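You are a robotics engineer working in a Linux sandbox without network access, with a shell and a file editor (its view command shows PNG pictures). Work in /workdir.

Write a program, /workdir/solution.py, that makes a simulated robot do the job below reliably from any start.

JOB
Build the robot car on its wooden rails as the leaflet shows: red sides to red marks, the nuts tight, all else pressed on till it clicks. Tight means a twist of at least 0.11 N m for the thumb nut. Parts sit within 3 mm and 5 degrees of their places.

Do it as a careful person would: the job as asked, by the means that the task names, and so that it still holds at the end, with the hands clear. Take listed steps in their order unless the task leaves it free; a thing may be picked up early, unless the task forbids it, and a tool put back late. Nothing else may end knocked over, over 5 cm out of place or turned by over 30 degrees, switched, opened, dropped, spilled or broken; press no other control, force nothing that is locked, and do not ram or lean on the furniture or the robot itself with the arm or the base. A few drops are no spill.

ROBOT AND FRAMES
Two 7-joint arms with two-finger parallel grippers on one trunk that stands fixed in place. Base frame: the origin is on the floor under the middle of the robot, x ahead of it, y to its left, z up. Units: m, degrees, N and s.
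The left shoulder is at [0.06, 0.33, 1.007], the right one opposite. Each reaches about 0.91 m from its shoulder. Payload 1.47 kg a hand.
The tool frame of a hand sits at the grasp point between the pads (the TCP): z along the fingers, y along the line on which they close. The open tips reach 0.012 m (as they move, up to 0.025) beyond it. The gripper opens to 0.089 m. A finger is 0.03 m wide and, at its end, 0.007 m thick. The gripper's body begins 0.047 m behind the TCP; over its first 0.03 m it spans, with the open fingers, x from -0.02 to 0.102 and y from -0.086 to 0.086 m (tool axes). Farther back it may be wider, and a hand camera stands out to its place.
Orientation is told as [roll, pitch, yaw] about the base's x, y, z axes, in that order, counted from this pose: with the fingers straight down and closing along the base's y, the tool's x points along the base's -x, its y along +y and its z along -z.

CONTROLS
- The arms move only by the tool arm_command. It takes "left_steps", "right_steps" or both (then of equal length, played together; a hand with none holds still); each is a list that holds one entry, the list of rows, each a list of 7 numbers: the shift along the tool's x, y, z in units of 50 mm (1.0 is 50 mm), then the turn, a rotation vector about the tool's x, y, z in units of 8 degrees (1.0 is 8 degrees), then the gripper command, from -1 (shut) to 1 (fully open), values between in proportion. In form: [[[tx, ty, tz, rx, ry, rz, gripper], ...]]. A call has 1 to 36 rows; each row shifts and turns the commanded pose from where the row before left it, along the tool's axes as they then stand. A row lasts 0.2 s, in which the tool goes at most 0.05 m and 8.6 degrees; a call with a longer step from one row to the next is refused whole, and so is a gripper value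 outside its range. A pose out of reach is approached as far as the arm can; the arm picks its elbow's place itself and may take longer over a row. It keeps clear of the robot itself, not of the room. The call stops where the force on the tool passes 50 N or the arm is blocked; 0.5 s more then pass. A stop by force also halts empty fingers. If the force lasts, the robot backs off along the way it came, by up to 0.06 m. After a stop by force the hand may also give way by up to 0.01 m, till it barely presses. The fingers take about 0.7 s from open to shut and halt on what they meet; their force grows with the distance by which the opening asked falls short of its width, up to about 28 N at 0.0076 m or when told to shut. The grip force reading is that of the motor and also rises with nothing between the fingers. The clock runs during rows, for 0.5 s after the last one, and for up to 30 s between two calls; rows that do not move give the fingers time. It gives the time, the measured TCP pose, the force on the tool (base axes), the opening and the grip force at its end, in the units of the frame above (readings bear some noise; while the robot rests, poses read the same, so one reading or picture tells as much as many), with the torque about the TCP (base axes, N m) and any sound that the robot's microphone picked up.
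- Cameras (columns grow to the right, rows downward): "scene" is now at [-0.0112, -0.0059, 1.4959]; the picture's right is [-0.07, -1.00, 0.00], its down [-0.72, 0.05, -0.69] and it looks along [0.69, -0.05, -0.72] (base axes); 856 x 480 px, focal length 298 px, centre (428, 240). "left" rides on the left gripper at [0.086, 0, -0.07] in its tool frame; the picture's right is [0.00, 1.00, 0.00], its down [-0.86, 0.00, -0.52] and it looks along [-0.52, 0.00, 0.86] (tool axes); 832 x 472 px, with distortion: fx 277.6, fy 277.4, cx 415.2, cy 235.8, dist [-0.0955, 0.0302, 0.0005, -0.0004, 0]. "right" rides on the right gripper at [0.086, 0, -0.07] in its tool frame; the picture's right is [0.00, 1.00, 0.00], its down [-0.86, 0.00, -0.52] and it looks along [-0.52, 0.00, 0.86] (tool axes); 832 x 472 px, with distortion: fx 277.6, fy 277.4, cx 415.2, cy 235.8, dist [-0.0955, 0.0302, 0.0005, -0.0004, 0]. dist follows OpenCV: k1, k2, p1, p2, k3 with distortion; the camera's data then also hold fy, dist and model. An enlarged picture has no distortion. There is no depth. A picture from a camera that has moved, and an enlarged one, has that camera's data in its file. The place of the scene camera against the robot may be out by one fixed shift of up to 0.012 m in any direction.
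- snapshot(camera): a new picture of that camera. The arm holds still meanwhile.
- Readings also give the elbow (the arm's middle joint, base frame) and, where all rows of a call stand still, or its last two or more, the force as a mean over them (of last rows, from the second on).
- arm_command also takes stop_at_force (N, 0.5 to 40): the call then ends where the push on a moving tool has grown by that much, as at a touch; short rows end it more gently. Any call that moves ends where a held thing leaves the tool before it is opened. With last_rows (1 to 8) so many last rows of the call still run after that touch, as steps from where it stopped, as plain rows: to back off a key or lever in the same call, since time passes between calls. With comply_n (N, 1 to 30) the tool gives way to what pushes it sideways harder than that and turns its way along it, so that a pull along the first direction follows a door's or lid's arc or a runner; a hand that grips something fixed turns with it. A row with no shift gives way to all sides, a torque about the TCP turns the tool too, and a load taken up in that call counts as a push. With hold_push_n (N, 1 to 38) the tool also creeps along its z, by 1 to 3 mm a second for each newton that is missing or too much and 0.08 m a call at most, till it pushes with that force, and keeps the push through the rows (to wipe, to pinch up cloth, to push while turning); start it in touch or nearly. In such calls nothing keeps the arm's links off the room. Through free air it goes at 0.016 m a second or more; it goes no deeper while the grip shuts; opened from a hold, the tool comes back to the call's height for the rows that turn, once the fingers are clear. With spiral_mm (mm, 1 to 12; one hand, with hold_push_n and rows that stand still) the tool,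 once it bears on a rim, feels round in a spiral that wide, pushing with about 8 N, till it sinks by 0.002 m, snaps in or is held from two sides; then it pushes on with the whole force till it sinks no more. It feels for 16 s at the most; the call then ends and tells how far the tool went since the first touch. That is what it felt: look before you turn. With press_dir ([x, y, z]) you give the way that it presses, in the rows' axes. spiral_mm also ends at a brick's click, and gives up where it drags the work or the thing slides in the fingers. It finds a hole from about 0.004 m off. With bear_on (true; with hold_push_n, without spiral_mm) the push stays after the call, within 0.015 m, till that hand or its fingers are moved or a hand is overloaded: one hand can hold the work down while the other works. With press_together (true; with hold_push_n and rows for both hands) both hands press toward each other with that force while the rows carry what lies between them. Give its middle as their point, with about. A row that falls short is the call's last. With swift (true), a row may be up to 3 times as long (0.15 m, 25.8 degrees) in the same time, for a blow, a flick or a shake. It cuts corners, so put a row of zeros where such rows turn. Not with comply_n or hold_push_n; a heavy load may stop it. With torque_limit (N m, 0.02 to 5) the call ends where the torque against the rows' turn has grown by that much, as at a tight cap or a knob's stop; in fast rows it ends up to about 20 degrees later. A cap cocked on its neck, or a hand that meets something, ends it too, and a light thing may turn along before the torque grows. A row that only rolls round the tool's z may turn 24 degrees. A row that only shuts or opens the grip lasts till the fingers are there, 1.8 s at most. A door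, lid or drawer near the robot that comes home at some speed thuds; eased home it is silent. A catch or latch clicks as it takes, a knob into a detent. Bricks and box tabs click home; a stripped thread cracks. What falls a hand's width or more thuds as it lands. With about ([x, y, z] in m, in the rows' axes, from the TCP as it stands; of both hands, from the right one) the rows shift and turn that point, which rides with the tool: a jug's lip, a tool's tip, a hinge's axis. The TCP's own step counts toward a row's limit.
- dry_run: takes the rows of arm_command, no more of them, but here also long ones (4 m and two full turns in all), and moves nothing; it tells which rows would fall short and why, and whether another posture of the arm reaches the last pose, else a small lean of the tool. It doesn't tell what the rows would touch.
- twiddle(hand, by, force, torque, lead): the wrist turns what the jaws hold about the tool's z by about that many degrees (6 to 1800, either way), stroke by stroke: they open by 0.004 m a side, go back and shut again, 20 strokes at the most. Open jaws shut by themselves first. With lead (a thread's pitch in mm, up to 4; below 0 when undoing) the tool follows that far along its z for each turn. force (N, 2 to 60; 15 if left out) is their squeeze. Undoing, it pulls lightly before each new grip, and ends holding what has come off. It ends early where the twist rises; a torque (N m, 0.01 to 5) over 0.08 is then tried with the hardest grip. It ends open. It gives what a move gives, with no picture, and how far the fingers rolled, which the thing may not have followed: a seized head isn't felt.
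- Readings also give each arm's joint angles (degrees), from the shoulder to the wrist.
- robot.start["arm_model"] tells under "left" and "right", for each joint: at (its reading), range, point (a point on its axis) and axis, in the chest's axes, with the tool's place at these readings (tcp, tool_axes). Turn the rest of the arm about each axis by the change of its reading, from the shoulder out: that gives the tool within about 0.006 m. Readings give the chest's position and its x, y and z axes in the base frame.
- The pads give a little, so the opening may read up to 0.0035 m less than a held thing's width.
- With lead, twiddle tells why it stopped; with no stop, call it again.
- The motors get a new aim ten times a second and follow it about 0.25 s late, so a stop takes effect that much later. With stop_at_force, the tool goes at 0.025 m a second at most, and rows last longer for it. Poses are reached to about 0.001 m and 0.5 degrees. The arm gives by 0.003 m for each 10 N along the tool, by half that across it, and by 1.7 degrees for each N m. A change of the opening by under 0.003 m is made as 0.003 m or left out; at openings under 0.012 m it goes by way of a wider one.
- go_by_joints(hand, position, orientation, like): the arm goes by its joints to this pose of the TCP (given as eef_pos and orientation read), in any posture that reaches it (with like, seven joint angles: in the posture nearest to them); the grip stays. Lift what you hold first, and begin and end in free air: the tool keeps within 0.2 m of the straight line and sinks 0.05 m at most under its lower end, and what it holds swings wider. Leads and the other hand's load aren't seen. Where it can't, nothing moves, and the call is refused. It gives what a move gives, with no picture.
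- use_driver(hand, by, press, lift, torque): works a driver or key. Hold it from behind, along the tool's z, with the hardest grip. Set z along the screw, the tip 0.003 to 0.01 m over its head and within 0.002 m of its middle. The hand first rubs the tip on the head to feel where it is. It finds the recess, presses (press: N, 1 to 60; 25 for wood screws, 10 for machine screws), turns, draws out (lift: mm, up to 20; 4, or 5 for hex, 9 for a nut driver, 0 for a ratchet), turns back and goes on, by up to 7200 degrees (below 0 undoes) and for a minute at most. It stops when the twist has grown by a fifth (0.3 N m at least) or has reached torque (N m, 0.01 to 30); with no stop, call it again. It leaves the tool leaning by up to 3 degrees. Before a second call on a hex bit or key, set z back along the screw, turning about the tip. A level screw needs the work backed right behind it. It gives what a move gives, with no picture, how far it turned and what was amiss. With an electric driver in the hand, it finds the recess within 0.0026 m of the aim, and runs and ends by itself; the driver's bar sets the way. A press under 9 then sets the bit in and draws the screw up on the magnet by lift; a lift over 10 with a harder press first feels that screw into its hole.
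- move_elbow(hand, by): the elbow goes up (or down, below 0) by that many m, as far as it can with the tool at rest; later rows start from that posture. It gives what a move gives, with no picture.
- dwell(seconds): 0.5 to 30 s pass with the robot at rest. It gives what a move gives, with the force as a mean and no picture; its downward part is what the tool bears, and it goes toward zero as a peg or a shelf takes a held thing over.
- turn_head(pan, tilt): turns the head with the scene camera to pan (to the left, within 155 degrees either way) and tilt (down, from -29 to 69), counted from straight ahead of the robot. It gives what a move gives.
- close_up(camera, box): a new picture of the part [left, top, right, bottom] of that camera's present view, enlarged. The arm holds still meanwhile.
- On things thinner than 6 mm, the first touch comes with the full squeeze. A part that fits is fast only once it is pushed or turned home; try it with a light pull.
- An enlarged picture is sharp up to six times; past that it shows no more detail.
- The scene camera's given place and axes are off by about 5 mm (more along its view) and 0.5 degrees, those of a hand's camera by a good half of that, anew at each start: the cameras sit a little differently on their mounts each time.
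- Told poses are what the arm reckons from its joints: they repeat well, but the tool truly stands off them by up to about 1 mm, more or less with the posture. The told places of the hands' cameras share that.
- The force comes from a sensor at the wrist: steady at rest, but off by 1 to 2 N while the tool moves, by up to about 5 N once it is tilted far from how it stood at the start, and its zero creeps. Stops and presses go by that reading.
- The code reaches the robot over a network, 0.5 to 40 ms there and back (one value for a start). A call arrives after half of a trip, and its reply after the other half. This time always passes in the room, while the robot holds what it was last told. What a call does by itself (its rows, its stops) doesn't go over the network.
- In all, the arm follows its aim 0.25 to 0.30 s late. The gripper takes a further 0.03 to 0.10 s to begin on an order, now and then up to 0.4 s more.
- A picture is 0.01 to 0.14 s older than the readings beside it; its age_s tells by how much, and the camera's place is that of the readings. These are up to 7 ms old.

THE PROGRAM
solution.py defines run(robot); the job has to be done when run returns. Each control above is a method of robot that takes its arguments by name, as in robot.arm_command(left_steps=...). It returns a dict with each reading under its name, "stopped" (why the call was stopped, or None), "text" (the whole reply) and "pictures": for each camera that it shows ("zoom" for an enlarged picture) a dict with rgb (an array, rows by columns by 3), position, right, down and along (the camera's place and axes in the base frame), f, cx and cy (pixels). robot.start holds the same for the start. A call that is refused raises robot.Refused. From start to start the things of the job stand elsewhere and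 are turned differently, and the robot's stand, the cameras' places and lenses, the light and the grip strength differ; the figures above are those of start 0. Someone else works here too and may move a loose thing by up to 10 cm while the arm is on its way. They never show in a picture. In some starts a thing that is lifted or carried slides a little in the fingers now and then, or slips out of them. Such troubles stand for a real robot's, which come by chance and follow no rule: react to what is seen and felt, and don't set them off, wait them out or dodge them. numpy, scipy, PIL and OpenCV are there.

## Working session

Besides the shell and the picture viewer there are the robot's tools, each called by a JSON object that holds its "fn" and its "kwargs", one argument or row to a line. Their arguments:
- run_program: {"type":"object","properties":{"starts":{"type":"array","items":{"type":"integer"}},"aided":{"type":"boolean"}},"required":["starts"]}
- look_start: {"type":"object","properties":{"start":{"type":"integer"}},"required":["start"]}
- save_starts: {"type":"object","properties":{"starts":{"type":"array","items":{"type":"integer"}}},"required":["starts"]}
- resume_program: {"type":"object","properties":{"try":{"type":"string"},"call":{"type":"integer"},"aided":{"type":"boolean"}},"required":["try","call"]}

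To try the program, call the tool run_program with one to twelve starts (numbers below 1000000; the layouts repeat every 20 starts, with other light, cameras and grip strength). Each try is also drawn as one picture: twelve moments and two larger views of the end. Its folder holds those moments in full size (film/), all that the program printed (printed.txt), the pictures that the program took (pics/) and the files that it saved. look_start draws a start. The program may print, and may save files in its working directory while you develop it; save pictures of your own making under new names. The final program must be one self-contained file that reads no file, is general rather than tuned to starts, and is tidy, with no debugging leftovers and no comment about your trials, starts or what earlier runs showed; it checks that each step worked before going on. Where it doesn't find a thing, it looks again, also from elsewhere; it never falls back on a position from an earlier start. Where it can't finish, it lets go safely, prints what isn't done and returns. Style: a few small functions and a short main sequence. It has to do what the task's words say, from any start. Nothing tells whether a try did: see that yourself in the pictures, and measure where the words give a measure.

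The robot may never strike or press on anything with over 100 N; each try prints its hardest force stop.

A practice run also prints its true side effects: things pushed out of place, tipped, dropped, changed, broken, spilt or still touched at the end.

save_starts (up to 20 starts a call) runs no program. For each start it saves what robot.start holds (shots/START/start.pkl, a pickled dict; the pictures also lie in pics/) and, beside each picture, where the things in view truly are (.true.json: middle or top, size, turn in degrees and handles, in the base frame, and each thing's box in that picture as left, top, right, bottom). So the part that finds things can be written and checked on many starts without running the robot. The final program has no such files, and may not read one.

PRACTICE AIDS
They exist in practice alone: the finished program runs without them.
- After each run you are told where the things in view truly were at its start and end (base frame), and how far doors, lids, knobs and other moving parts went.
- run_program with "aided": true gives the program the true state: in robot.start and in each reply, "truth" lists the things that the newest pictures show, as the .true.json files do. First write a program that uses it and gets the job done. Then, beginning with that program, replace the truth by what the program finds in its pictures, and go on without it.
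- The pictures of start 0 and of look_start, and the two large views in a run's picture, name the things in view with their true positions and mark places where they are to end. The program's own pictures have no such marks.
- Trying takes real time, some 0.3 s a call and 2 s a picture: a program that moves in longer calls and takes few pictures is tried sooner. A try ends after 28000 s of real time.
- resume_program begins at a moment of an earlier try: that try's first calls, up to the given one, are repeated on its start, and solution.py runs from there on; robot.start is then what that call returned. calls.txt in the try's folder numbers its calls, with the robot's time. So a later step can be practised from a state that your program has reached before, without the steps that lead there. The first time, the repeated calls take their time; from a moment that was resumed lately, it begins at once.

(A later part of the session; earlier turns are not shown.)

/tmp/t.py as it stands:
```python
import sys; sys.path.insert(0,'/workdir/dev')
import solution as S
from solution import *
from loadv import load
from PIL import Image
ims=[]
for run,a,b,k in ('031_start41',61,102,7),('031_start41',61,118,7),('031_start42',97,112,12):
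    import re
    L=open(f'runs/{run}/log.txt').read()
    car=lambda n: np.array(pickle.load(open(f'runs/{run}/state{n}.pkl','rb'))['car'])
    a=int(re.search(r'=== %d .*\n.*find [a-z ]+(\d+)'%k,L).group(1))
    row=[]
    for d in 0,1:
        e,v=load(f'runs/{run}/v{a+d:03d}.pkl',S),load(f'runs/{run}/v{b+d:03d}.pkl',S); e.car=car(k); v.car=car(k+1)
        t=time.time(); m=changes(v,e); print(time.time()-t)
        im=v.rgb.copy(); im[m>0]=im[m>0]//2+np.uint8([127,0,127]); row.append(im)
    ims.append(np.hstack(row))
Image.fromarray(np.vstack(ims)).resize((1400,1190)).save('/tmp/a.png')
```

```bash
cd /workdir; cat src/kit.py src/hand.py
```

```text
# ---------------------------------------------------------------- the kit
# Every thing is drawn as it sits on the car: x from the headlights to the motors, z up.

STUDS = [(81, 38), (81, -38), (-47, 45), (-47, -45)]
RAILS = 33  # from the mat to the chassis' top

CHASSIS = [box('orange', 182, 110, (-0.2, 0)),
           box('black', (-29.8, -4.2), 62.7, (0, 11)), box('red', (-29.5, -4.4), (-37.6, -31.4), (0, 0.2)),
           box('black', (-41.4, -37.4), 22.2, (0, 8.5)), box('red', (-66.6, -62.6), 22.2, (0, 8.5)),
           box('black', (-91, -77.5), 36, (0, 9))]
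for _s in SIDES:
    CHASSIS += [box('black', (68.5, 71.5), (26 * _s, 44 * _s), (0, 8), 0.8),
                box('black', (55.1, 67.1), (22.1 * _s, 25.1 * _s), (0, 8), 0.8),
                box('black', (1.6, 4.6), (28 * _s, 42 * _s), (0, 8), 0.8),
                box('black', (30.6, 47.6), (17.1 * _s, 25.1 * _s), (0, 9)),
                box('black', (30.6, 47.6), (44.9 * _s, 52.9 * _s), (0, 9))]
for _stud in STUDS:
    CHASSIS += [rod('steel', 2, _stud, (0, 4), (39, 4)), rod('white', 2, _stud, (39, 4), (49, 4), (50, 2))]
UNDERNEATH = box('mat', 182, 110, (-RAILS, 0))

LIES = np.array([turn(), turn(x=180), turn(x=90), turn(x=-90), turn(y=90), turn(y=-90)])


class Kind(Shape):
    """A sort of part: its shape, how it rests on the mat, and how it is held and set in."""

    def __init__(self, name, solids, width, tips, depth, stand=(), rest=0, alike=spins(2, 1), back=UP,
                 clicks=True, peek=(0, 0), lead=2.4, par=0.7):
        super().__init__(solids)
        self.name = name
        self.width = width  # between the pads
        self.grasps = np.array(tips) @ shift(z=-tip_reach(width))  # the tool's usual poses in the part's frame
        self.depth = depth  # from its first touch with the car to its seat
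        self.started = depth - lead  # so near its seat it has surely gone in
        self.laid_out = Shape([*solids, *stand]) if stand else self  # with what it stands in at first
        self.rest = rest  # how high over the mat it then lies
        self.alike = alike  # the turns after which it is the same again
        self.back = np.array(back)  # the side from which it goes on
        self.clicks = clicks
        self.peek = peek  # how far aside it has to be held for the camera to see its place
        self.par = par  # the likeness that pictures of it usually reach
        self.colour = next(solid.colour for solid in solids if solid.colour != 'steel')
        self.weight = np.average([s.middle for s in solids], 0, [ConvexHull(s.points).volume for s in solids])
        self.lies = np.array([lie for lie in LIES if self.steady(lie)])

    def steady(self, lie):
        """Whether it stays as it is put on the mat."""
        points = place(lie, self.hull - self.weight)
        low = points[:, 2].min()
        foot = points[points[:, 2] < low + 2.2, :2]
        return np.r_[foot.max(axis=0), -foot.min(axis=0)].min() > -0.16 * low


def tips_at(x, z, lean=25):
    """The middle of the finger tips. The hand leans, for it does not reach the car pointing down;
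    to reach farther, it leans more about the tips' lower corner."""
    return [shift(x, 0, z) @ leaning(lean) @ shift(-15) @ turn(y=more) @ shift(15) for more in (0, 8, 16)]


def motor(name, side):
    axis = (0, 11.2)
    return Kind(name, [box('yellow', 37, 19, (0, 22.4), 2),
                       rod('yellow', 0, axis, (-18.5, 19), (-25.4, 19)),
                       rod('steel', 0, axis, (-25.4, 19), (-39.3, 19)),
                       rod('black', 0, axis, (-39.3, 17.6), (-44.5, 17.6)),
                       rod('white', 1, (7.5, 11.2), (9.5 * side, 5.4), (19 * side, 5.4), (20 * side, 3.9))],
                19, tips_at(-3, 16.7), depth=9, clicks=False)


def wheel(name, side):
    tyre = (-13, 50.2), (-11.1, 57.8), (-6.8, 62.1), (6.8, 62.1), (11.1, 57.8), (13, 50.2)
    return Kind(name, [rod('black', 1, (0, 0), *tyre), rod('yellow', 1, (0, 0), (-13 * side, 12), (-25 * side, 12))]
                + [rod('spokes', 1, (0, 0), (13.05 * s, 48), (13.1 * s, 48)) for s in SIDES],
                62, [shift(y=5 * side) @ turn(y=-more) @ sideways(side) @ shift(z=7) for more in (0, 8, 16)],
                depth=11.5, lead=6, alike=spins(1), back=(0, side, 0), par=0.5)


LEFT_MOTOR, RIGHT_MOTOR = motor('left motor', 1), motor('right motor', -1)
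LEFT_WHEEL, RIGHT_WHEEL = wheel('left wheel', 1), wheel('right wheel', -1)
STRAP = Kind('strap', [box('white', 12, 30.9, (21.6, 25), 0.9)]
             + [box('white', 12, (12.4 * s, 15.4 * s), (0, 21.6)) for s in SIDES],
             31, tips_at(8, 18.5), depth=8, alike=spins(2, 2))
PACK = Kind('power pack', [box('green', 18.9, (-19.9, 27.9), (0, 28), 1.5),
                           box('red', 18.9, (-27.9, -20), (0, 28), 1.5), box('white', (-9.55, -9.5), (-15.8, 23.8), (9, 24.3))],
            56, tips_at(6, 19), depth=9)
DRIVER = Kind('motor driver', [box('green', 28, 42, (7.8, 9.3)), box('red', (-14, -11.45), 42, (9.3, 9.35)),
                               box('black', (-5.1, 8.9), 22, (9.3, 24.4))]
              + [box('steel', (12.3 * s, 12.9 * s), 18.5, (0, 7.8)) for s in SIDES]
              + [box('blue', 11, (14.1 * s, 20.5 * s), (9.3, 18.5), 0.5) for s in SIDES],
              42, tips_at(6, 8.8, 20), depth=5.2)
LIGHTS = Kind('headlight bar', [box('black', 9.9, 76, (7, 23), 1.9), box('black', 6, 30, (0, 7))]
              + [rod('white', 0, (y, 15), (-5, 9.6), (-8.3, 9.6)) for y in (-28, -14, 14, 28)],
              76, tips_at(7, 16), depth=7, stand=[box('black', 18.1, 44.1, (-2, 7))])
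SPACER = Kind('spacer', [rod('steel', 2, (0, 0), (0, 12), (35.7, 12)),
                         rod('white', 2, (0, 0), (35.7, 11.8), (36, 11.2)), disc('hole', (0, 0), 36, 4.6),
                         disc('white', (0, 0), -0.05, 11.6), disc('hole', (0, 0), -0.1, 4.6)],
              12, tips_at(8, 31, 30), depth=50, lead=6, clicks=False, par=0.6,
              alike=np.vstack([spins(2), shift(z=36) @ turn(x=180) @ spins(2)]))
DECK = Kind('upper deck', [box('blue', 148, 108, (2.5, 3)), box('black', (-37.8, 13.8), 30.6, (3, 15)),
                           box('black', (41.5, 54.5), 13, (3, 14))]
            + [disc('hole', (x - 17, y), 3, 4.45) for x, y in STUDS],
            30.6, tips_at(4, 10.8), depth=14, rest=14.5, clicks=False, peek=(-70, 0))
NUT = Kind('thumb nut', [rod('steel', 2, (0, 0), (3.5, 18), (11.7, 18)), rod('steel', 2, (0, 0), (0, 8.8), (3.5, 8.8)),
                         disc('brass', (0, 0), 11.7, 18), disc('brass', (0, 0), 3.45, 18), disc('collar', (0, 0), -0.05, 8.8),
                         disc('hole', (0, 0), 11.75, 4.65), disc('hole', (0, 0), -0.1, 4.65)],
           18.5, tips_at(10, 10.2, 32), depth=11, alike=spins(2), clicks=False)
RECEIVER = Kind('receiver', [box('grey', 44.9, 24, (0, 21), 2.1), box('white', 34, 16, (21, 21.05))],
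                24, tips_at(6, 18), depth=10, alike=spins(2, 2))
ANTENNA = Kind('antenna', [rod('black', 2, (0, 0), (0, 11), (15.5, 11), (19, 8.5)),
                           rod('black', 2, (0, 0), (19, 8.5), (64, 7)), rod('brass', 2, (0, 0), (-9, 4.8), (0, 4.8)),
                           rod('red', 2, (0, 0), (63.8, 7.3), (68.2, 7.3)),
                           rod('black', 2, (0, 0), (68.2, 7), (71.5, 7), (74.8, 4.1))],
               8, tips_at(7, 27, 28), depth=9, stand=[box('black', 24, 24, (-11, 0))], alike=spins(2),
               peek=(0, -30), par=0.6)


# ---------------------------------------------------------------- the hands

MOUNT = shift(86, 0, -70) @ turn(-24.4, -24.41, 87.55)  # a hand's camera in its tool frame, as told
OPEN = 89


class Trouble(Exception):
    """A step that did not work."""


def fell_short(reply):
    return any('out of reach' in key for key in reply)


class Hand:
    """One arm with its gripper and camera."""

    def __init__(self, robot, name, readings):
        self.robot, self.name, self.readings = robot, name, readings
        self.side = 1 if name == 'left' else -1
        self.lens, self.model = robot.start['pictures'][name], robot.start['arm_model'][name]
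        self.shoulder = np.array([60, 330 * self.side, 1007])
        self.opening = OPEN
        self.part = None  # the kind of part that it holds
        self.held, self.refuge = None, None  # that part's pose in the tool frame, and where it can be left
        self.clicks = 0
        self.correction = np.eye(4)  # from the told camera to the true one
        self.bias = np.zeros(3)  # of the TCP's reading against the steadier place of the camera
        self.aim, self.looks = self.pose, 0  # the commanded pose, and how many pictures bear it out

    def read(self, what):
        return np.array(self.readings[f'{self.name}_{what}'])

    @property
    def pose(self):
        pose = shift(*1000 * self.read('eef_pos') + self.bias)
        pose[:3, :3] = (Rotation.from_euler('xyz', self.read('orientation'), degrees=True).as_matrix()
                        @ np.diag([-1, 1, -1]))
        return pose

    @property
    def gap(self):
        return 1000 * float(self.read('finger_gap'))

    @property
    def holding(self):
        return self.read('grip_force') > 8 and self.gap > self.opening + 3

    def rows(self, poses, openings=None):
        """The rows that lead from the commanded pose through these poses."""
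        steps = [twist(inv(a) @ b) for a, b in zip([self.aim, *poses], poses)]
        return [[*map(float, six[:3] / 50), *map(float, six[3:] / 8), float(2 * opening / OPEN - 1)]
                for six, opening in zip(steps, openings or itertools.repeat(self.opening))]

    def play(self, poses, openings=None, **options):
        """Run through the poses, a row each, and keep track of the commanded pose."""
        for first in range(0, len(poses), 36):
            way = [self.aim, *poses[first:first + 36]]
            rows = self.rows(way[1:], openings and openings[first:])
            reply = self.robot.arm_command(**{self.name + '_steps': [rows]}, **options)
            self.readings.update(reply)
            DEV.reply(self, reply, options)  # dev
            self.aim = way[-1]
            self.clicks += any(sound in str(reply.get('heard')) for sound in ('snap', 'click'))
            if 'lies on the row' in str(reply['stopped']):
                fine = [a @ untwist(k / 20 * twist(inv(a) @ b)) for a, b in zip(way, way[1:]) for k in range(21)]
                self.aim = min(fine, key=lambda pose: np.linalg.norm(twist(inv(pose) @ self.pose)))
            elif reply['stopped'] or fell_short(reply) or 'hold_push_n' in options:
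                self.aim, self.looks = self.pose, 0
            if 'left the tool' in str(reply['stopped']):
                raise Trouble('the part has slipped out of the fingers')
            if reply['stopped'] or fell_short(reply):
                self.looks = 0
                break
        return reply

    def way(self, poses, stride=45.0, swing=7.5):
        """Even steps along the straight lines through these poses."""
        way = []
        for start, end in zip([self.aim, *poses], poses):
            six = twist(inv(start) @ end)
            count = int(np.ceil(max(np.linalg.norm(six[:3]) / stride, np.linalg.norm(six[3:]) / swing)))
            way += [start @ untwist(six * (k + 1) / count) for k in range(count)]
        return way

    def move(self, *poses, stride=45.0, settle=0, **options):
        if np.linalg.norm((poses[-1] - self.aim)[:3, 3]) > 100:
            self.looks = 0
        return self.play(self.way(poses, stride) + [poses[-1]] * settle or [self.aim], **options)

    def go(self, *poses, **options):
        """A move that has to reach its end."""
        reply = self.move(*poses, **options)
        if reply['stopped'] or fell_short(reply):
            raise Trouble(reply['stopped'] or f'the {self.name} arm does not reach that far')

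    def reaches(self, poses):
        reply = self.robot.dry_run(**{self.name + '_steps': [self.rows(poses)]})
        if 'every row is in reach' not in reply['text']: DEV.log('   dry', reply['text'][:300])  # dev
        return 'every row is in reach' in reply['text']

    def press(self, way, force, poses=None, **options):
        """Push with this force along a way in the base frame."""
        way = [float(v) for v in self.aim[:3, :3].T @ unit(np.array(way, float))]
        self.play(poses or [self.aim] * 6, hold_push_n=force, press_dir=way, **options)

    def grip(self, opening):
        self.opening = min(opening, OPEN)
        self.play([self.aim] * 2)

    def look(self, centre, radius):
        """An enlarged picture that shows this much about a point."""
        x, y, depth = place(inv(self.aim @ MOUNT @ self.correction), centre)
        lens, spread = self.lens, (x * x + y * y) / depth ** 2
        scale = lens['f'] * (1 + lens['dist'][0] * spread + lens['dist'][1] * spread ** 2) / depth
        size = np.array(lens['rgb'].shape[1::-1])
        half = np.clip(radius * lens['f'] / depth / size[1], 1 / 12, 1 / 2) * size
        middle = np.clip([lens['cx'] + x * scale, lens['cy'] + y * scale], half, size - half)
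        reply = self.robot.close_up(camera=self.name, box=[int(v) for v in (*middle - half, *middle + half)])
        view = View(reply['pictures']['zoom'], self.correction)
        view.tool = view.told @ inv(MOUNT)
        view.hand = [(fingers(self.gap) + linkage(self.gap), view.tool)]
        self.looks += 1
        DEV.drift = twist(inv(self.aim) @ view.tool)  # dev
        self.bias += (view.tool - self.pose)[:3, 3] / min(self.looks, 3)
        self.aim = self.aim @ untwist(twist(inv(self.aim) @ view.tool) / min(self.looks, 3))
        DEV.view(self, view)  # dev
        return view

    def turn_round(self):
        """Roll the wrist, the way its last joint allows, till the camera is on the far side."""
        sense = np.sign(np.dot(self.model['axis'][6], self.model['tool_axes'][2]))
        angle, joint = twist(inv(self.aim) @ leaning(0))[5], self.read('joint angles')[6]
        angle = min((angle - 360, angle, angle + 360), key=lambda a: abs(joint + sense * a))
        self.play([self.aim @ turn(z=angle * k / 12) for k in range(1, 13)])

    def calibrate(self):
        """Find where the camera truly sits, from its picture of the fingers."""
        for opening, slack in (60, 4), (24, 0.5):
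            self.grip(opening)
            view = self.look(place(self.aim, [0, 0, 8]), 27)
            seen, found = fit(view, fingers(self.gap), view.tool, [slack] * 3 + [0.15] * 3,
                              [(linkage(self.gap), view.tool)])
            self.correction = inv(MOUNT) @ inv(seen) @ view.pose
            DEV.log('calibrate', self.name, twist(self.correction), found)  # dev
```

```bash
cd /workdir; cat src/plan.py src/dev.py; cat dev/go.py dev/x_skip.py dev/ed.py
```

```text
# ---------------------------------------------------------------- choosing how to take a part

GAPE = 6  # by how much the fingers stand wider than the part
DROP = 8  # from this high at most, a part is let go over the mat
Move = collections.namedtuple('Move', 'cost hand pose grasp width goal')  # takes a part from pose to goal


def footholds(flat, out, cell):
    """Where the finger tips may stand over a part that is given as cells, each with how far its two
    faces stand out: for a small, a middling and a large patch of touch, no deeper than is needed."""
    for x in np.arange(flat[:, 0].min() - 11, flat[:, 0].max() + 12, 2 * cell):
        across, depths = abs(flat[:, 0] - x), np.arange(flat[:, 1].min(), flat[:, 1].min() + 62, cell)
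        near, ahead = across < 17.5, flat[across < 17.5, 1] - depths[:, None]
        faces = np.where(ahead < 1.5, out[:, None, near], -99).max(axis=2, initial=-99)
        touch = (across[near] < 14) & (ahead < -2) & (ahead > -36) & (out[:, None, near] > faces[..., None] - 0.7).all(axis=0)
        area, width = touch.sum(axis=1) * cell ** 2, faces.sum(axis=0)
        grade = np.digitize(area, (10, 30, 70, 160, 330))
        for k in np.flatnonzero((np.diff(grade, prepend=0) > 0) & (width > 4.5) & (width < 80)):
            tips = x, (faces[0, k] - faces[1, k]) / 2, depths[k]
            yield tips, width[k], area[k], flat[near][touch[k]].mean(axis=0)


@functools.cache
def pinches(kind):
    """Ways to pinch the part from all round: the tool's poses in its frame, the widths, and how poor each hold is."""
    radius, cell = np.linalg.norm(kind.size) / 2, max(1.2, kind.size.max() / 60)
    span = np.arange(-radius, radius, cell)
    grid, holds = np.array([(x, 0, z) for x in span for z in span]), []
    for frame in shift(*kind.centre) @ np.array([turn(), turn(z=90), turn(x=90)]):
        out = np.array([5000 - first_hit([(kind.solids, np.eye(4))], eye, unit(place(frame, grid) - eye))[0]
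                        for eye in place(frame, [(0, 5000, 0), (0, -5000, 0)])])
        hit = np.isfinite(out).all(axis=0)
        for hand in frame @ spins(1, 48):
            flat, weight = (place(inv(hand), points)[..., ::2] for points in (place(frame, grid[hit]), kind.weight))
            for tips, width, area, touch in footholds(flat, out[:, hit], cell):
                pose = hand @ shift(*tips - UP * tip_reach(width))
                cost = 0.8 * np.exp(-area / 40) + np.linalg.norm(touch - weight) / 60
                holds += [(pose, width, cost), (pose * [-1, -1, 1, 1], width, cost)]
    return [np.array(values) for values in zip(*holds)]


def hand_boxes(width):
    """The room that the hand takes to grip this width: middles and half sizes in the tool frame."""
    tip, half = tip_reach(width), (width + GAPE) / 2
    boxes = [(-13.5, 13.5, half + 7, -20, tip), (-15.8, 15.8, half + 7, -20, tip - 2.3),
             (-8, 8, half + 14, -20, tip - 11.5), (-18, 18, half + 28, -47, tip - 33),
             (-28, 28, 86, -82, -47), (-56, 40, 50, -290, -82), (0, 108, 22, -100, -60)]
    x0, x1, y, z0, z1 = np.moveaxis([np.broadcast_arrays(*row, tip)[:5] for row in boxes], 0, -1)
    return np.stack([x0 + x1, 0 * y, z0 + z1], -1) / 2, np.stack([x1 - x0, 2 * y, z1 - z0], -1) / 2


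def hand_lowest(poses, widths):
    middles, halves = hand_boxes(widths)
    up = poses[..., None, 2, :3]
    return (middles * up - halves * abs(up)).sum(axis=-1).min(axis=-1) + poses[..., 2, 3]


def hand_gaps(pose, width, points):
    """How far each point stays outside the hand."""
    middles, halves = hand_boxes(width)
    return (abs(place(inv(pose), points).T.copy() - middles[..., None]) - halves[..., None]).max(axis=1).min(axis=0)


def strain(hand, poses, widths, floor, play=0):
    """How awkward these poses are for the hand; infinite where it can't be there.

    With play, the floor may halt it that much short of a pose.
    """
    turned, wrist = angle(poses, leaning(25)), poses[:, 1, 3] - 247 * poses[:, 1, 2]
    some = np.flatnonzero((turned < 115) & (poses[:, 2, 2] < -0.1) & (abs(poses[:, 2, 1]) < 0.7)
                          & (abs(wrist) < 420) & (hand.side * wrist > -150))
    costs, poses = np.full(len(poses), np.inf), poses[some]
    x, y, z = np.einsum('nij,ni->jn', poses[:, :3, :3], hand.shoulder - 70 * UP - poses[:, :3, 3])
    stretch = np.hypot(np.hypot(x, y) - 76, z + 247)
    short = np.maximum(floor + 0.8 - hand_lowest(poses, np.broadcast_to(widths, costs.shape)[some]), 0)
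    costs[some] = np.where((stretch < 643) & (short <= play),
                           0.6 * (turned[some] / 110) ** 2 + np.maximum(stretch - 600, 0) / 300 + short / 5, np.inf)
    return costs


def shell(solids):
    """Points on the top and the sides of some solids, as if they reached down to the mat."""
    eye, grid = 5000 * UP, np.dstack([*np.mgrid[-100:101:2.5, -90:91:2.5], np.zeros((81, 73))])
    tops = np.fmax(5000 - first_hit([(solids, np.eye(4))], eye, unit(grid.reshape(-1, 3) - eye))[0], -RAILS)
    tops = tops.reshape(grid.shape[:2])
    feet = np.maximum(cv2.erode(tops, np.ones((3, 3))) - 1, 2 - RAILS)
    return np.vstack([(grid + (tops - drop)[..., None] * UP)[tops - drop > feet] for drop in range(0, 170, 5)])


def clutter(views, known, car):
    """Points over the mat where no picture shows a free line of sight, other than through known things."""
    ground = np.array([(x, y, -RAILS) for x in range(-200, 160, 4) for y in range(-440, 441, 4)])
    covers = [cv2.dilate(view.cover(known + view.hand), np.ones((3, 3)), iterations=int(view.f / 250)) for view in views]
    points = []
    for height in 5, 14, 23, 33, 47, 61:
        level, votes = place(car, ground + height * UP), []
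        for view, cover in zip(views, covers):
            free = view.masks['mat'] | view.masks['wood'] * (height > 10) | ~view.masks['black'] & (height > 40)
            pixels = view.pixels(level)
            votes.append(np.where(view.shows(level) & (view.at(cover, pixels) == 0), view.at(free, pixels), -1.0))
        points.append(level[np.max(votes, axis=0) == 0])
    return np.vstack(points)


def cheapest(moves):
    return sorted(moves, key=lambda move: move.cost)


class Planner:
    """Chooses a hand and a hold for a loose part: one that sets it on the car if there is any,
    else one that puts it down on the mat in a better way."""

    def __init__(self, kind, pose, seat, mat, car_points, clutter_points, failed):
        self.kind, self.pose, self.seat, self.mat, self.failed = kind, pose, seat, mat, failed
        self.points, self.hard = np.vstack([car_points, clutter_points]), len(car_points)
        self.tree, self.middle = cKDTree(self.points), car_points[:, 1].mean()
        self.unusual = np.inf if kind.laid_out is kind else 2  # only what needs a stand is set in with any pinch

    def crowding(self, pose, width):
        """How much is in the hand's way; infinite where it would meet the car."""
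        near = np.array(self.tree.query_ball_point(place(pose, [0, 0, -60]), 135), int)
        gaps = hand_gaps(pose, width, self.points[near])
        if (gaps[near < self.hard] < 0.7).any():
            return np.inf
        return 0.25 * np.sqrt(np.clip(1 - gaps / 4, 0, 1).sum())

    def hindrance(self, pose, width):
        """The crowding of a hold, and more if one like it has failed before."""
        return self.crowding(pose, width) + 1.5 * sum(
            np.linalg.norm(twist(inv(old) @ pose) * [1, 1, 1, 0.4, 0.4, 0.4]) < 10 for old in self.failed)

    def places(self, hand):
        """Poses for the part on roomy spots of the mat, and what it costs to put it there."""
        def cost(spot):
            tools = np.array([shift(*spot + 35 * UP) @ leaning(lean) for lean in (-25, 0, 65)])
            room = self.tree.query(spot + 5 * UP)[0] - self.kind.size.max() / 2
            return (np.sum(np.minimum([self.crowding(tool, 50) for tool in tools], 4) / 8)
                    + np.minimum(strain(hand, tools, 50, self.mat - 20), 1).sum() / 2 + max(25 - room, 0) / 10
                    + np.linalg.norm(spot - self.pose[:3, 3]) / 1500 + np.linalg.norm(spot - self.seat[:3, 3]) / 1000)

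        spots = [np.array([x, self.middle + hand.side * y, self.mat]) for x in range(500, 800, 20) for y in range(0, 380, 20)]
        spots = sorted(spots, key=cost)[:4:3]
        turns = (spins(2, 12)[:, None] @ self.kind.lies @ shift(*-self.kind.centre)).reshape(-1, 4, 4)
        poses = [shift(*spot - UP * self.kind.lowest(pose)) @ pose for spot in spots for pose in turns]
        return poses, 1.2 + np.repeat([cost(spot) for spot in spots], len(turns))

    def prospects(self, hand):
        """The places, each with the cost of the whole way to the seat, if need be by way of further places."""
        kind, (places, prices) = self.kind, self.places(hand)
        grasps, widths, costs = pinches(kind)
        uses = sum(hand_lowest(lie @ grasps, widths) > kind.lowest(lie) + 0.8 - drop for lie in kind.lies for drop in (0, DROP))
        odds = (4.0 ** uses - 1) * np.where(strain(hand, self.seat @ grasps, widths, self.mat) < np.inf, 4, 1)
        picks = DICE.choice(len(odds), min(np.count_nonzero(odds), 2500), replace=False, p=odds / odds.sum())
        usual = (kind.alike[:, None] @ kind.grasps).reshape(-1, 4, 4)
        grasps = np.vstack([grasps[picks], usual])
        widths, costs = np.r_[widths[picks], [kind.width] * len(usual)], np.r_[costs[picks], [0] * len(usual)]
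        ends = strain(hand, self.seat @ grasps, widths, self.mat)
        ends[:len(picks)] += self.unusual
        for k in np.flatnonzero(ends[:len(picks)] < np.inf):
            ends[k] += self.crowding(self.seat @ grasps[k], widths[k])
        takes, puts = (np.array([strain(hand, pose @ grasps, widths, self.mat, play) for pose in places]) for play in (0, DROP))
        totals = np.full(len(places), np.inf)
        for _ in range(4):
            onward = costs + np.minimum(ends, (puts + totals[:, None]).min(axis=0))
            totals = prices + (takes + onward).min(axis=1)
        return [(pose, total) for pose, total in zip(places, totals) if total < np.inf and (
            angle(pose @ kind.alike, self.pose).min() > 20 or np.linalg.norm((pose - self.pose)[:3, 3]) > 50)]

    def moves(self, hand, holds, goals, usual=False):
        """The best moves that take the part with one of these holds to one of these goals."""
        picks = DICE.permutation(len(holds[0]) * len(self.kind.alike))[:80000]
        poses = self.pose @ self.kind.alike[picks // len(holds[0])]
        grasps, widths, costs = (values[picks % len(holds[0])] for values in holds)
        costs += strain(hand, poses @ grasps, widths, self.mat) + max(0, hand.side * (self.middle - self.pose[1, 3])) / 400
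        poses, grasps, widths, costs = (values[costs < np.inf][:5000] for values in (poses, grasps, widths, costs))
        table = np.array([price + costs + strain(hand, goal @ grasps, widths, self.mat, DROP) for goal, price in goals])
        hindrance, moves, worst = functools.cache(lambda k: self.hindrance(poses[k] @ grasps[k], widths[k])), [], np.inf
        for j, k in np.argwhere(table < np.inf)[np.argsort(table[table < np.inf])]:
            if table[j, k] > worst:
                break
            cost, goal = table[j, k] + hindrance(k), goals[j][0]
            if cost < worst and not usual:
                cost += self.crowding(goal @ grasps[k], widths[k])
            if cost < worst:
                moves = cheapest(moves + [Move(cost, hand, poses[k], grasps[k], widths[k], goal)])[:30]
                worst = moves[-1].cost if len(moves) == 30 else np.inf
        return moves

    def refuge(self, move):
        """Where to leave the part if the move fails: where it lay, unless that was not on the mat."""
        rests = self.kind.laid_out.lowest(self.pose), self.kind.lowest(self.pose)
        if move.goal is not self.seat or min(abs(rests - np.array([self.kind.rest, 0]) - self.mat)) < 2:
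            return move.pose
        places, prices = self.places(move.hand)
        return places[np.argmin(prices + strain(move.hand, places @ move.grasp, move.width, self.mat, DROP))]

    def choices(self, hands):
        """Some good moves, the best first."""
        kind, count = self.kind, len(self.kind.grasps)
        usual = kind.grasps, np.full(count, float(kind.width)), 0.15 * np.arange(count)
        moves = [move for hand in hands for move in self.moves(hand, usual, [(self.seat, 0)], True)]
        yield from cheapest(move for move in moves if move.cost < 1.6)[:12]
        for hand in hands:
            moves += self.moves(hand, pinches(kind), [*self.prospects(hand), (self.seat, self.unusual)])
        yield from cheapest(moves)[::3]
import time, pickle
from PIL import Image
np.set_printoptions(precision=2, suppress=True, linewidth=200)
class DEV:
    n = 0; last = None; clock = 0; quiet = False; t0 = time.time(); lines = []
    @staticmethod
    def log(*a):
        with open('log.txt', 'a') as f: print(f'[{DEV.clock:.0f}]', *[np.round(x, 2) if isinstance(x, float) else x for x in a], file=f)
    @staticmethod
    def reply(hand, r, options):
        DEV.clock = r['clock']
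        extra = {k: v for k, v in r.items() if not k.startswith(('left_', 'right_', 'chest', 'head', 'text', 'pict', 'clock', 'stopped', 'truth', 'arm_model')) and 'joints allow' not in k and 'so far' not in k}
        if ('hold_push_n' in options or 'torque_limit' in options or extra or r['stopped']) and not DEV.quiet:
            DEV.log('   ', hand.name[0], {k: v for k, v in options.items() if k not in ('press_dir', 'about')}, hand.pose[:3, 3], 'F', hand.read('wrist_force'), 'T', hand.read('wrist_torque'), 'gap', hand.gap, (r['stopped'] or '')[8:75], extra)
    @staticmethod
    def view(hand, view):
        DEV.n += 1; view.n = DEV.n; view.marks = view.rgb.copy()
        pickle.dump(dict(jpg=cv2.imencode('.png', view.rgb)[1], f=view.f, centre=view.centre, told=view.told, pose=view.pose, gap=getattr(hand, 'gap', 0), hand=getattr(hand, 'name', 'scene')), open(f'v{view.n:03d}.pkl', 'wb'))
    @staticmethod
    def fitted(view, points, offsets):
        if not hasattr(view, 'marks'): return
        for (u, v), o in zip(view.pixels(points), offsets):
            cv2.circle(view.marks, (int(round(u)), int(round(v))), 1, (255, 0, 255) if abs(o) < .35 else (0, 255, 0), -1)
        if hasattr(view, 'n'): Image.fromarray(view.marks).save(f'v{view.n:03d}.jpg', quality=88)
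    @staticmethod
    def tool(p):
        lean = np.degrees(np.arctan2(p[2, 0], -p[2, 2])); yaw = np.degrees(np.arctan2(p[0, 1], -p[1, 1]))
        return f'({p[0, 3]:.0f},{p[1, 3]:.0f},{p[2, 3]:.0f} lean {lean:.0f} yaw {yaw:.0f} roll {np.degrees(np.arcsin(p[2, 1])):.0f})'
    @staticmethod
    def lie(p):
        k = abs(p[2, :3]).argmax(); a = (k + 1) % 3 if k != 2 else 0; a = 2 if k != 2 else 0
        return f'up {"+" if p[2, k] > 0 else "-"}{"xyz"[k]} tilt {np.degrees(np.arccos(min(1, abs(p[2, k])))):.0f} {"xyz"[a]}@{np.degrees(np.arctan2(p[1, a], p[0, a])):.0f}'
    @staticmethod
    def move(kind, m, seat):
        DEV.log('  plan', m.hand.name, m.cost, 'w', m.width, 'at', DEV.tool(m.pose @ m.grasp), 'to', 'seat' if m.goal is seat else (place(m.goal, kind.centre)[:2], DEV.lie(m.goal)), DEV.tool(m.goal @ m.grasp))
    @staticmethod
    def drawn(view, shape, pose):
        for u, w in view.pixels(outlines(view.pose[:3, 3], np.linalg.norm(shape.size) / 80, shape.solids, pose)[0]): cv2.circle(view.marks, (int(u), int(w)), 1, (255, 0, 255), -1)
        Image.fromarray(view.marks).save(f'v{view.n:03d}.jpg', quality=88)
    count = 0; carry = None; skip_screw = False; press = {}; calls = 0; first = 0; last_step = 99; state = None; hook = None
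    @staticmethod
    def save(job, k):
        st = dict(call=DEV.calls, car=job.car.tolist(), mat=float(job.mat), hands={s: dict(correction=h.correction.tolist(), opening=h.opening, bias=h.bias.tolist(), aim=h.aim.tolist(), lens={a: h.lens[a] for a in ('f', 'cx', 'cy', 'dist')}, model=h.model) for s, h in zip(SIDES, job.hands)}, extra=getattr(job, 'dev_extra', None))
        pickle.dump(st, open(f'state{k}.pkl', 'wb'))
        DEV.log(f'=== {k} call {DEV.calls} wall {time.time() - DEV.t0:.0f}')
class Counting:
    def __init__(self, robot):
        self.robot, self.Refused, self.start = robot, robot.Refused, dict(robot.start)
    def __getattr__(self, name):
        def call(**kw):
            DEV.calls += 1
            return getattr(self.robot, name)(**kw)
        return call
def run(robot):
    robot = Counting(robot)
    st = DEV.state
    if st:
        DEV.calls = st['call']
        robot.start['pictures'] = {n: dict(st['hands'][s]['lens'], rgb=np.zeros((472, 832, 3))) for s, n in ((1, 'left'), (-1, 'right'))}
        robot.start['arm_model'] = {n: st['hands'][s]['model'] for s, n in ((1, 'left'), (-1, 'right'))}
        if 'left_eef_pos' not in robot.start: robot.start.update({k: v for k, v in robot.dwell(seconds=0.5).items() if k != 'pictures'})
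    job = Job(robot)
    if st:
        job.car = np.array(st['car']); job.mat = st.get('mat', job.car[2, 3] - RAILS)
        for s, h in zip(SIDES, job.hands):
            h.correction, h.opening, h.bias = np.array(st['hands'][s]['correction']), st['hands'][s]['opening'], np.array(st['hands'][s]['bias'])
            h.aim = np.array(st['hands'][s].get('aim', h.pose))
        for kind, seat in STEPS[:DEV.first]: job.add(kind, seat)
    else:
        job.get_ready()
    if DEV.hook: return DEV.hook(job)
    try:
        for k, (kind, seat) in enumerate(STEPS):
            if DEV.first <= k:
                DEV.save(job, k)
                if k > DEV.last_step: break
                job.do(kind, seat)
    except Trouble as t:
        print('FAILED', k, kind.name, t); DEV.log('FAILED', k, kind.name, t)
    job.stand_clear()
# usage: go.py LAST [rundir FIRST] [extra.py ...]  -> builds solution.py for a (resumed) dev run
import sys,pickle,subprocess
a=[x for x in sys.argv[1:] if not x.endswith('.py')]; extra=[x for x in sys.argv[1:] if x.endswith('.py')]
s=f'DEV.last_step = {a[0]}\n'
if len(a)>1:
    st=pickle.load(open(f'runs/{a[1]}/state{a[2]}.pkl','rb'))
    s+=f'from numpy import array\nDEV.first = {int(a[2].rstrip("abcdefgh"))}\nDEV.state = {st!r}\n'
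    print('resume',a[1],'call',st['call'])
open('/tmp/x_go.py','w').write(s)
subprocess.run(['python3','build.py','/tmp/x_go.py',*extra])
DEV.skip_screw = True
def sub(path, old, new):
    path='/workdir/src/'+path+'.py'; s=open(path).read()
    assert s.count(old)==1, (path, old, s.count(old))
    open(path,'w').write(s.replace(old,new))
def between(path, first, nxt, new):
    path='/workdir/src/'+path+'.py'; s=open(path).read()
    assert s.count(first)==1,(path,first,s.count(first))
    a=s.index(first); b=s.index(nxt,a+1) if nxt else len(s)
    open(path,'w').write(s[:a]+new+s[b:])
```

```bash
cd /workdir; python3 dev/go.py 99 dev/x_skip.py; sed -i "1s#.*#import sys; sys.path.insert(0,'/workdir/dev'); sys.path.insert(0,'/workdir')#" /tmp/t.py; python3 /tmp/t.py; cat dev/x_drop.py | head -70; cat build.py
```

```text
0.1012423038482666
0.09070992469787598
0.08330631256103516
0.09398555755615234
0.09606719017028809
0.08910989761352539
DEV.skip_screw = True
def hook(job):
    import random, os, json
    robot = job.hands[1].robot
    seed = int(abs(robot.start['left_eef_pos'][0] * 1e4) + 1e3 * robot.start['pictures']['left']['f']) % 100000
    rnd = random.Random(seed)
    first = rnd.choice([0, 0, 1, 2, 2, 3, 4, 4, 5, 6, 7, 9, 11, 12, 15, 16, 16, 17])
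    DEV.log('seed', seed, 'first', first)
    for k, (kind, seat) in enumerate(STEPS[:first]):
        DEV.save(job, k); job.do(kind, seat)
    todo = [first] + rnd.sample(range(first + 1, 20), min(5, 19 - first))
    for k in todo:
        kind, seat = STEPS[k]
        DEV.save(job, k)
        try:
            before = [job.survey(h).n for h in job.hands.values()]
            hand, pose = job.find(kind, np.sign(seat[1, 3]))
            held = job.pick(hand, kind, pose)
        except Trouble as t:
            DEV.log('TROUBLE', t); continue
        near = job.goal(kind, held, seat, kind.depth + 3)
        height = max(job.mat + CLEAR + 25, near[2, 3] + 8)
        way = hand.way([at_height(hand.aim, height), at_height(near, height), near], stride=20)
        cut = rnd.randrange(max(1, len(way) - 6), len(way)) if k == first else rnd.randrange(1, len(way))
        way = way[:cut + 3]
        hand.play(way, [hand.opening] * cut + [min(kind.width + 25, OPEN)] * 3)
        hand.opening = OPEN if kind.width > 50 else kind.width + 25
        drop = hand.pose[:3, 3]
        hand.go(lifted(hand.aim, 60), settle=8)
        after = [job.survey(h).n for h in job.hands.values()]
        r = robot.snapshot(camera='scene'); truth = r['truth'] + robot.snapshot(camera=hand.name)['truth']
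        truth = {t['name'] + str(np.round(t['centre'], 3)): t for t in truth}
        old = getattr(DEV, 'truth', None) or robot.start['truth']
        rec = dict(k=k, first=first, kind=kind.name, before=before, after=after, drop=drop, car=job.car, truth=list(truth.values()), cut=cut, picked=pose, hand=hand.name)
        DEV.truth = list(truth.values())
        word = {'left motor': 'gear motor', 'right motor': 'gear motor', 'left wheel': 'wheel', 'right wheel': 'wheel', 'strap': 'strap'}.get(kind.name, kind.name)
        same = [t for t in truth.values() if word in t['name']]
        seen = getattr(DEV, 'seen', [])
        same.sort(key=lambda t: np.linalg.norm(1000 * np.array(t['centre'][:2]) - drop[:2]) + 1000 * any(np.linalg.norm(np.array(t['centre']) - o['centre']) < .004 for o in old if word in o['name']) + 500 * any(np.linalg.norm(1000 * np.array(t['centre']) - place(job.car @ s, kk.centre)) < 16 for kk, s in STEPS[:first] if kk.name.split()[-1] == kind.name.split()[-1]))
        c = 1000 * np.array(same[0]['centre']) if same else drop - [0, 0, 100]
        rec['centre'] = c
        DEV.log('DROP', k, kind.name, 'cut', cut, len(way), 'from', drop, 'to', c, same and {a: same[0].get(a) for a in ('yaw', 'tilt')})
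        rec['zoom'] = [h.look(c, kind.size.max() / 2 + (25 if same else 55)).n for h in job.hands.values()]
        rec['close'] = []
        h = job.hands[1 if c[1] > job.car[1, 3] else -1]
        for dy in (-45, 45):
            try:
                job.travel(h, shift(c[0] - 50, c[1] + dy, job.mat + 150) @ leaning(28), settle=2)
                rec['close'].append(h.look(c, kind.size.max() / 2 + (25 if same else 55)).n)
            except Trouble as t: DEV.log('TROUBLE', t)
        job.park(h)
        pickle.dump(rec, open(f'drop{k}.pkl', 'wb'))
DEV.hook = hook
import sys,re
final='final' in sys.argv
names=['geom','see','find','hunt','kit','hand','plan','job']
extra=[a for a in sys.argv[1:] if a!='final']
src=''.join(open(f'src/{n}.py').read() for n in names)
if final: src=''.join(l for l in src.splitlines(True) if not l.rstrip().endswith('# dev'))
else: src+='\n\n'+open('src/dev.py').read()+''.join('\n\n'+open(e).read() for e in extra)
open('solution.py','w').write(src)
compile(src,'solution.py','exec')
```

View /tmp/a.png

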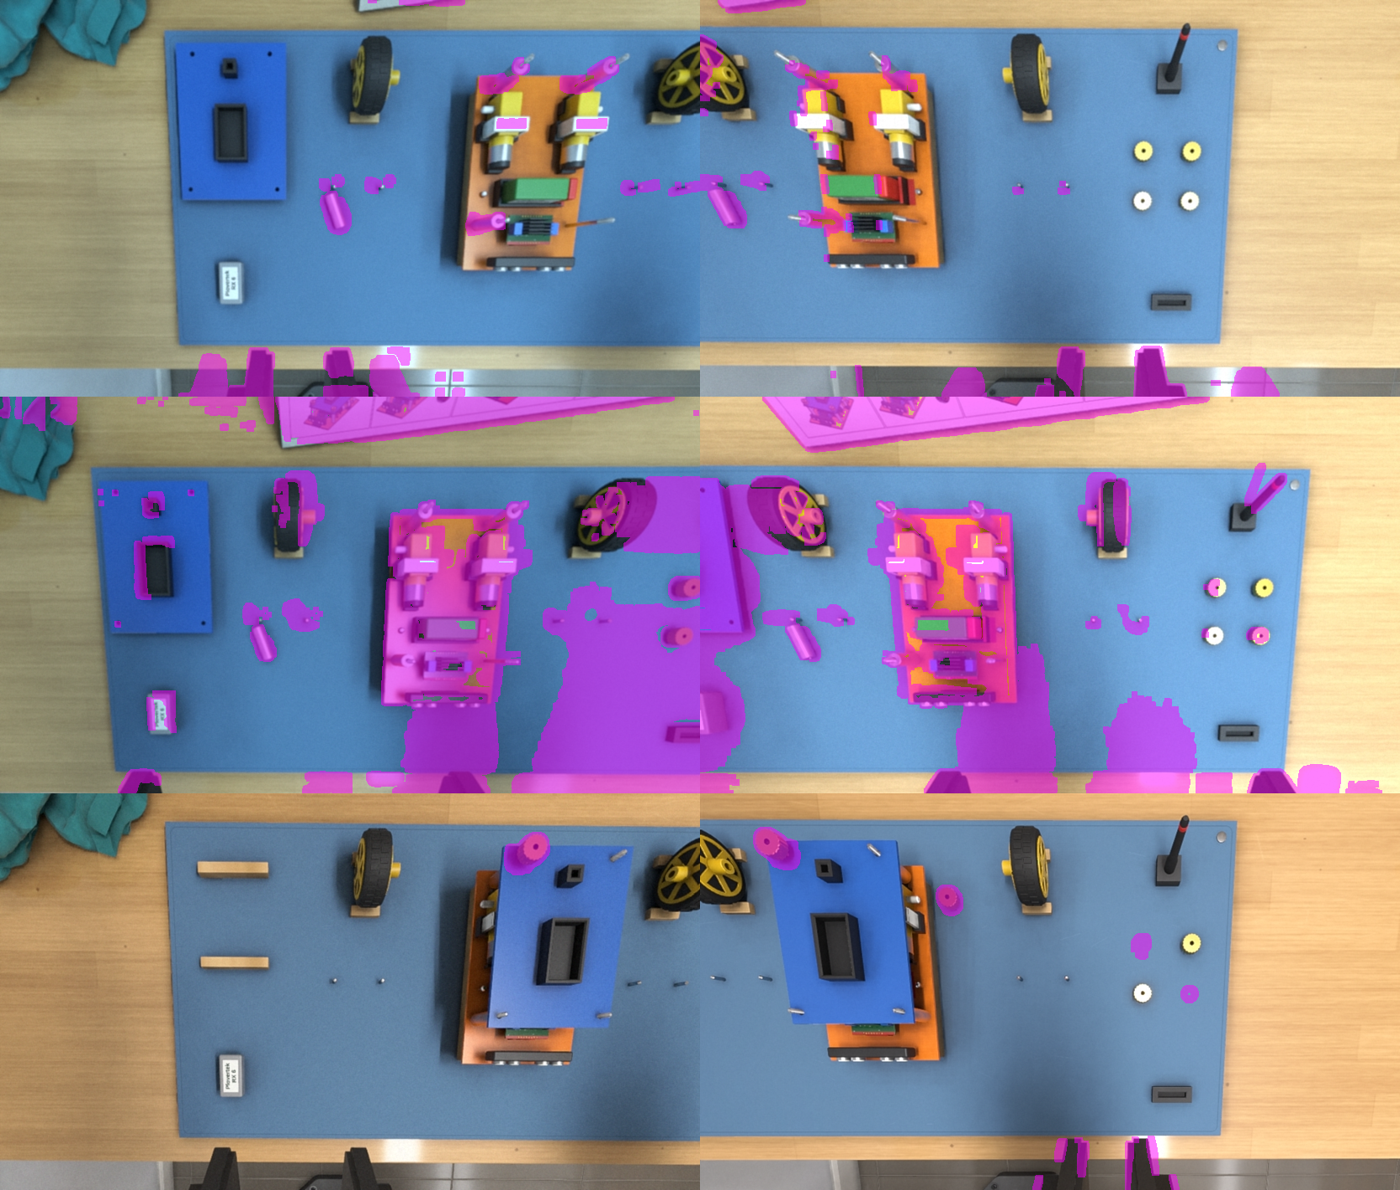

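```bash
cd /workdir; (time python3 dev/bench.py > /tmp/bench.txt 2>&1) 2>&1 | grep real & (time python3 dev/t_graph.py 12 6 17 7 > /tmp/graph.txt 2>&1) 2>&1 | grep real; wait; tail -50 /tmp/bench.txt | cut -c1-150; cut -c1-190 /tmp/graph.txt | tail -50
```

```text
real	2m43.078s
real	4m19.276s
    25_16:1       right motor   0.53 err 2.4  [0.6, 0.59, 0.55] up +z tilt 0 x@-1 | up +z tilt 3 x@-1 t 20
BAD 25_15:3       strap         0.71 err 27.7  [0.47, 0.77, 0.64] up -y tilt 0 z@93 | up -y tilt 0 z@-87 t 13
BAD 25_11:5       motor driver  0.82 err 3.3  [0.36, 0.34, 0.82] up +z tilt 16 x@1 | up +z tilt 12 x@1 t 21
BAD 25_16:6       headlight bar 0.71 err 6.6  [0.37, 0.77, 0.7] up -x tilt 0 z@-4 | up -x tilt 6 z@-4 t 16
    29_4:6:61     headlight bar 0.67 err 0.7  [0.81, 0.76, 0.73] up +z tilt 0 x@0 | up +z tilt 0 x@0 t 13
    25_11:7       spacer        0.65 err 0.5  [0.73, 0.72, 0.64] up +z tilt 0 x@-32 | up +z tilt 0 x@0 t 16
    25_17:7       spacer        0.66 err 0.2  [0.74, 0.71, 0.64] up +z tilt 0 x@-29 | up +z tilt 0 x@0 t 6
    29_4:7:68     spacer        0.66 err 0.3  [0.74, 0.72, 0.62] up +z tilt 0 x@-17 | up +z tilt 0 x@0 t 6
BAD 25_11:8       spacer        0.65 err 49.1  [0.71, 0.71, 0.63] up -z tilt 0 x@-45 | up -x tilt 1 z@-104 t 16
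    25_16:8       spacer        0.66 err 0.2  [0.72, 0.72, 0.65] up -z tilt 0 x@45 | up +z tilt 0 x@0 t 13
BAD 25_8:8        spacer        0.60 err 6.0  [0.47, 0.46, 0.6] up -z tilt 9 x@171 | up +z tilt 0 x@0 t 14
    29_4:8:76     spacer        0.64 err 0.3  [0.71, 0.7, 0.64] up +z tilt 0 x@-71 | up +z tilt 0 x@0 t 12
    25_12:9       spacer        0.68 err 0.1  [0.72, 0.73, 0.67] up -z tilt 0 x@22 | up +z tilt 0 x@0 t 8
    25_17:9       spacer        0.66 err 0.6  [0.74, 0.71, 0.65] up +z tilt 0 x@-50 | up +z tilt 0 x@0 t 6
    29_4:9:84     spacer        0.65 err 0.4  [0.73, 0.7, 0.66] up +z tilt 0 x@-8 | up +z tilt 0 x@0 t 6
    25_16:10      spacer        0.60 err 0.5  [0.17, 0.66, 0.58] up -x tilt 0 z@-8 | up -y tilt 0 z@172 t 6
    29_4:10:92    spacer        0.67 err 0.7  [0.72, 0.73, 0.65] up -z tilt 0 x@-177 | up +z tilt 0 x@0 t 7
    25_12:11      upper deck    0.65 err 1.1  [0.24, 0.26, 0.65] up +z tilt 30 x@12 | up +z tilt 30 x@12 t 6
    25_15:11      upper deck    0.70 err 2.1  [0.21, 0.28, 0.7] up +z tilt 40 x@2 | up +z tilt 40 x@2 t 8
    25_16:11      upper deck    0.66 err 2.5  [0.27, 0.28, 0.66] up +z tilt 27 x@3 | up +z tilt 26 x@3 t 7
    25_12:15      thumb nut     0.66 err 0.1  [0.74, 0.72, 0.66] up +z tilt 0 x@-72 | up +z tilt 0 x@0 t 7
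    29_4:17:174   antenna       0.66 err 0.5  [0.8, 0.11, 0.56] up +z tilt 0 x@-1 | up +z tilt 0 x@-1 t 8
    29_4:18:181   left wheel    0.51 err 1.0  [0.56, 0.57, 0.52] up +x tilt 0 z@-180 | up -z tilt 14 x@-179 t 10
48 bad 5
thumb nut     up +z tilt 0 x@-176    | 0.1 w18 32/4/0>32/-0/0 seat t0
thumb nut     up -z tilt 0 x@-18     | 5.6 w18 67/-3/0>-23/-0/-0 -y z@180 | 2.9 w18 67/-0/-0>-23/-30/0 +z x@60 | 0.1 w18 32/0/0>32/-0/0 seat t25
thumb nut     up +y tilt 0 z@-38     | 4.7 w18 38/-38/0>38/0/0 -x z@0 | 2.5 w18 -22/0/0>68/0/0 +z x@0 | 0.1 w18 32/-0/0>32/-0/0 seat t24
thumb nut     up -y tilt 0 z@72      | 3.1 w18 -22/72/0>68/-0/0 +z x@90 | 0.1 w18 32/-0/0>32/-0/0 seat t10
thumb nut     up -x tilt 0 z@112     | 3.0 w18 67/-68/-0>-23/-30/0 +z x@60 | 0.1 w18 32/0/0>32/-0/0 seat t11
thumb nut     up +x tilt 0 z@-28     | 4.7 w18 23/-28/0>23/0/0 -x z@0 | 2.9 w18 -22/-0/0>68/-0/0 +z x@-90 | 0.1 w18 32/-0/0>32/-0/0 seat t21
headlight bar up +z tilt 0 x@-62     | 0.2 w76 25/-62/0>25/-0/0 seat t0
headlight bar up -z tilt 0 x@147     | 6.2 w76 30/-33/-0>30/-0/-0 -z x@180 | 4.5 w76 60/-0/-0>-30/-30/0 +x z@150 | 2.1 w76 60/-30/0>-30/-30/0 +z x@-30 | 0.0 w76 25/-30/0>25/-0/0 seat t60
headlight bar up -x tilt 0 z@-162    | 3.0 w76 67/18/0>-23/-90/0 +z x@90 | 0.4 w76 25/90/0>25/-0/0 seat t28
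headlight bar up +x tilt 0 z@-170    | 2.0 w76 68/10/0>-22/0/0 +z x@0 | 0.0 w76 25/-0/0>25/-0/0 seat t15
antenna       up +y tilt 0 z@-179    | 5.3 w8 -0/1/-0>-0/90/0 -x z@-90 | 3.2 w8 -22/-90/0>68/0/0 seat t22
antenna       up -y tilt 0 z@-76     | 3.1 w8 -22/-76/0>68/0/0 seat t14
antenna       up -x tilt 0 z@119     | 5.4 w8 -0/-61/0>-0/-90/0 -x z@90 | 3.4 w8 -7/90/0>82/0/0 seat t18
antenna       up +x tilt 0 z@104     | 5.1 w8 15/104/0>15/0/0 -x z@0 | 2.8 w8 -7/0/0>82/0/0 seat t20
spacer        up +z tilt 0 x@109     | 0.1 w12 30/4/0>30/-0/0 seat t0
spacer        up -z tilt 0 x@163     | 0.1 w12 30/-2/-0>30/-0/0 seat t0
spacer        up +y tilt 0 z@-42     | 2.6 w12 68/-42/-0>-22/30/0 +z x@-60 | 0.1 w12 30/-0/0>30/-0/0 seat t17
spacer        up -y tilt 0 z@-125    | 3.4 w12 -15/55/0>75/-90/0 +z x@0 | 0.1 w12 30/-0/0>30/-0/0 seat t16
spacer        up -x tilt 0 z@73      | 2.7 w12 -37/73/0>52/0/0 +z x@0 | 0.1 w12 30/-0/0>30/-0/0 seat t8
spacer        up +x tilt 0 z@-86     | 2.8 w12 60/-86/-0>-30/30/0 +z x@30 | 0.1 w12 30/-0/0>30/-0/0 seat t6
```

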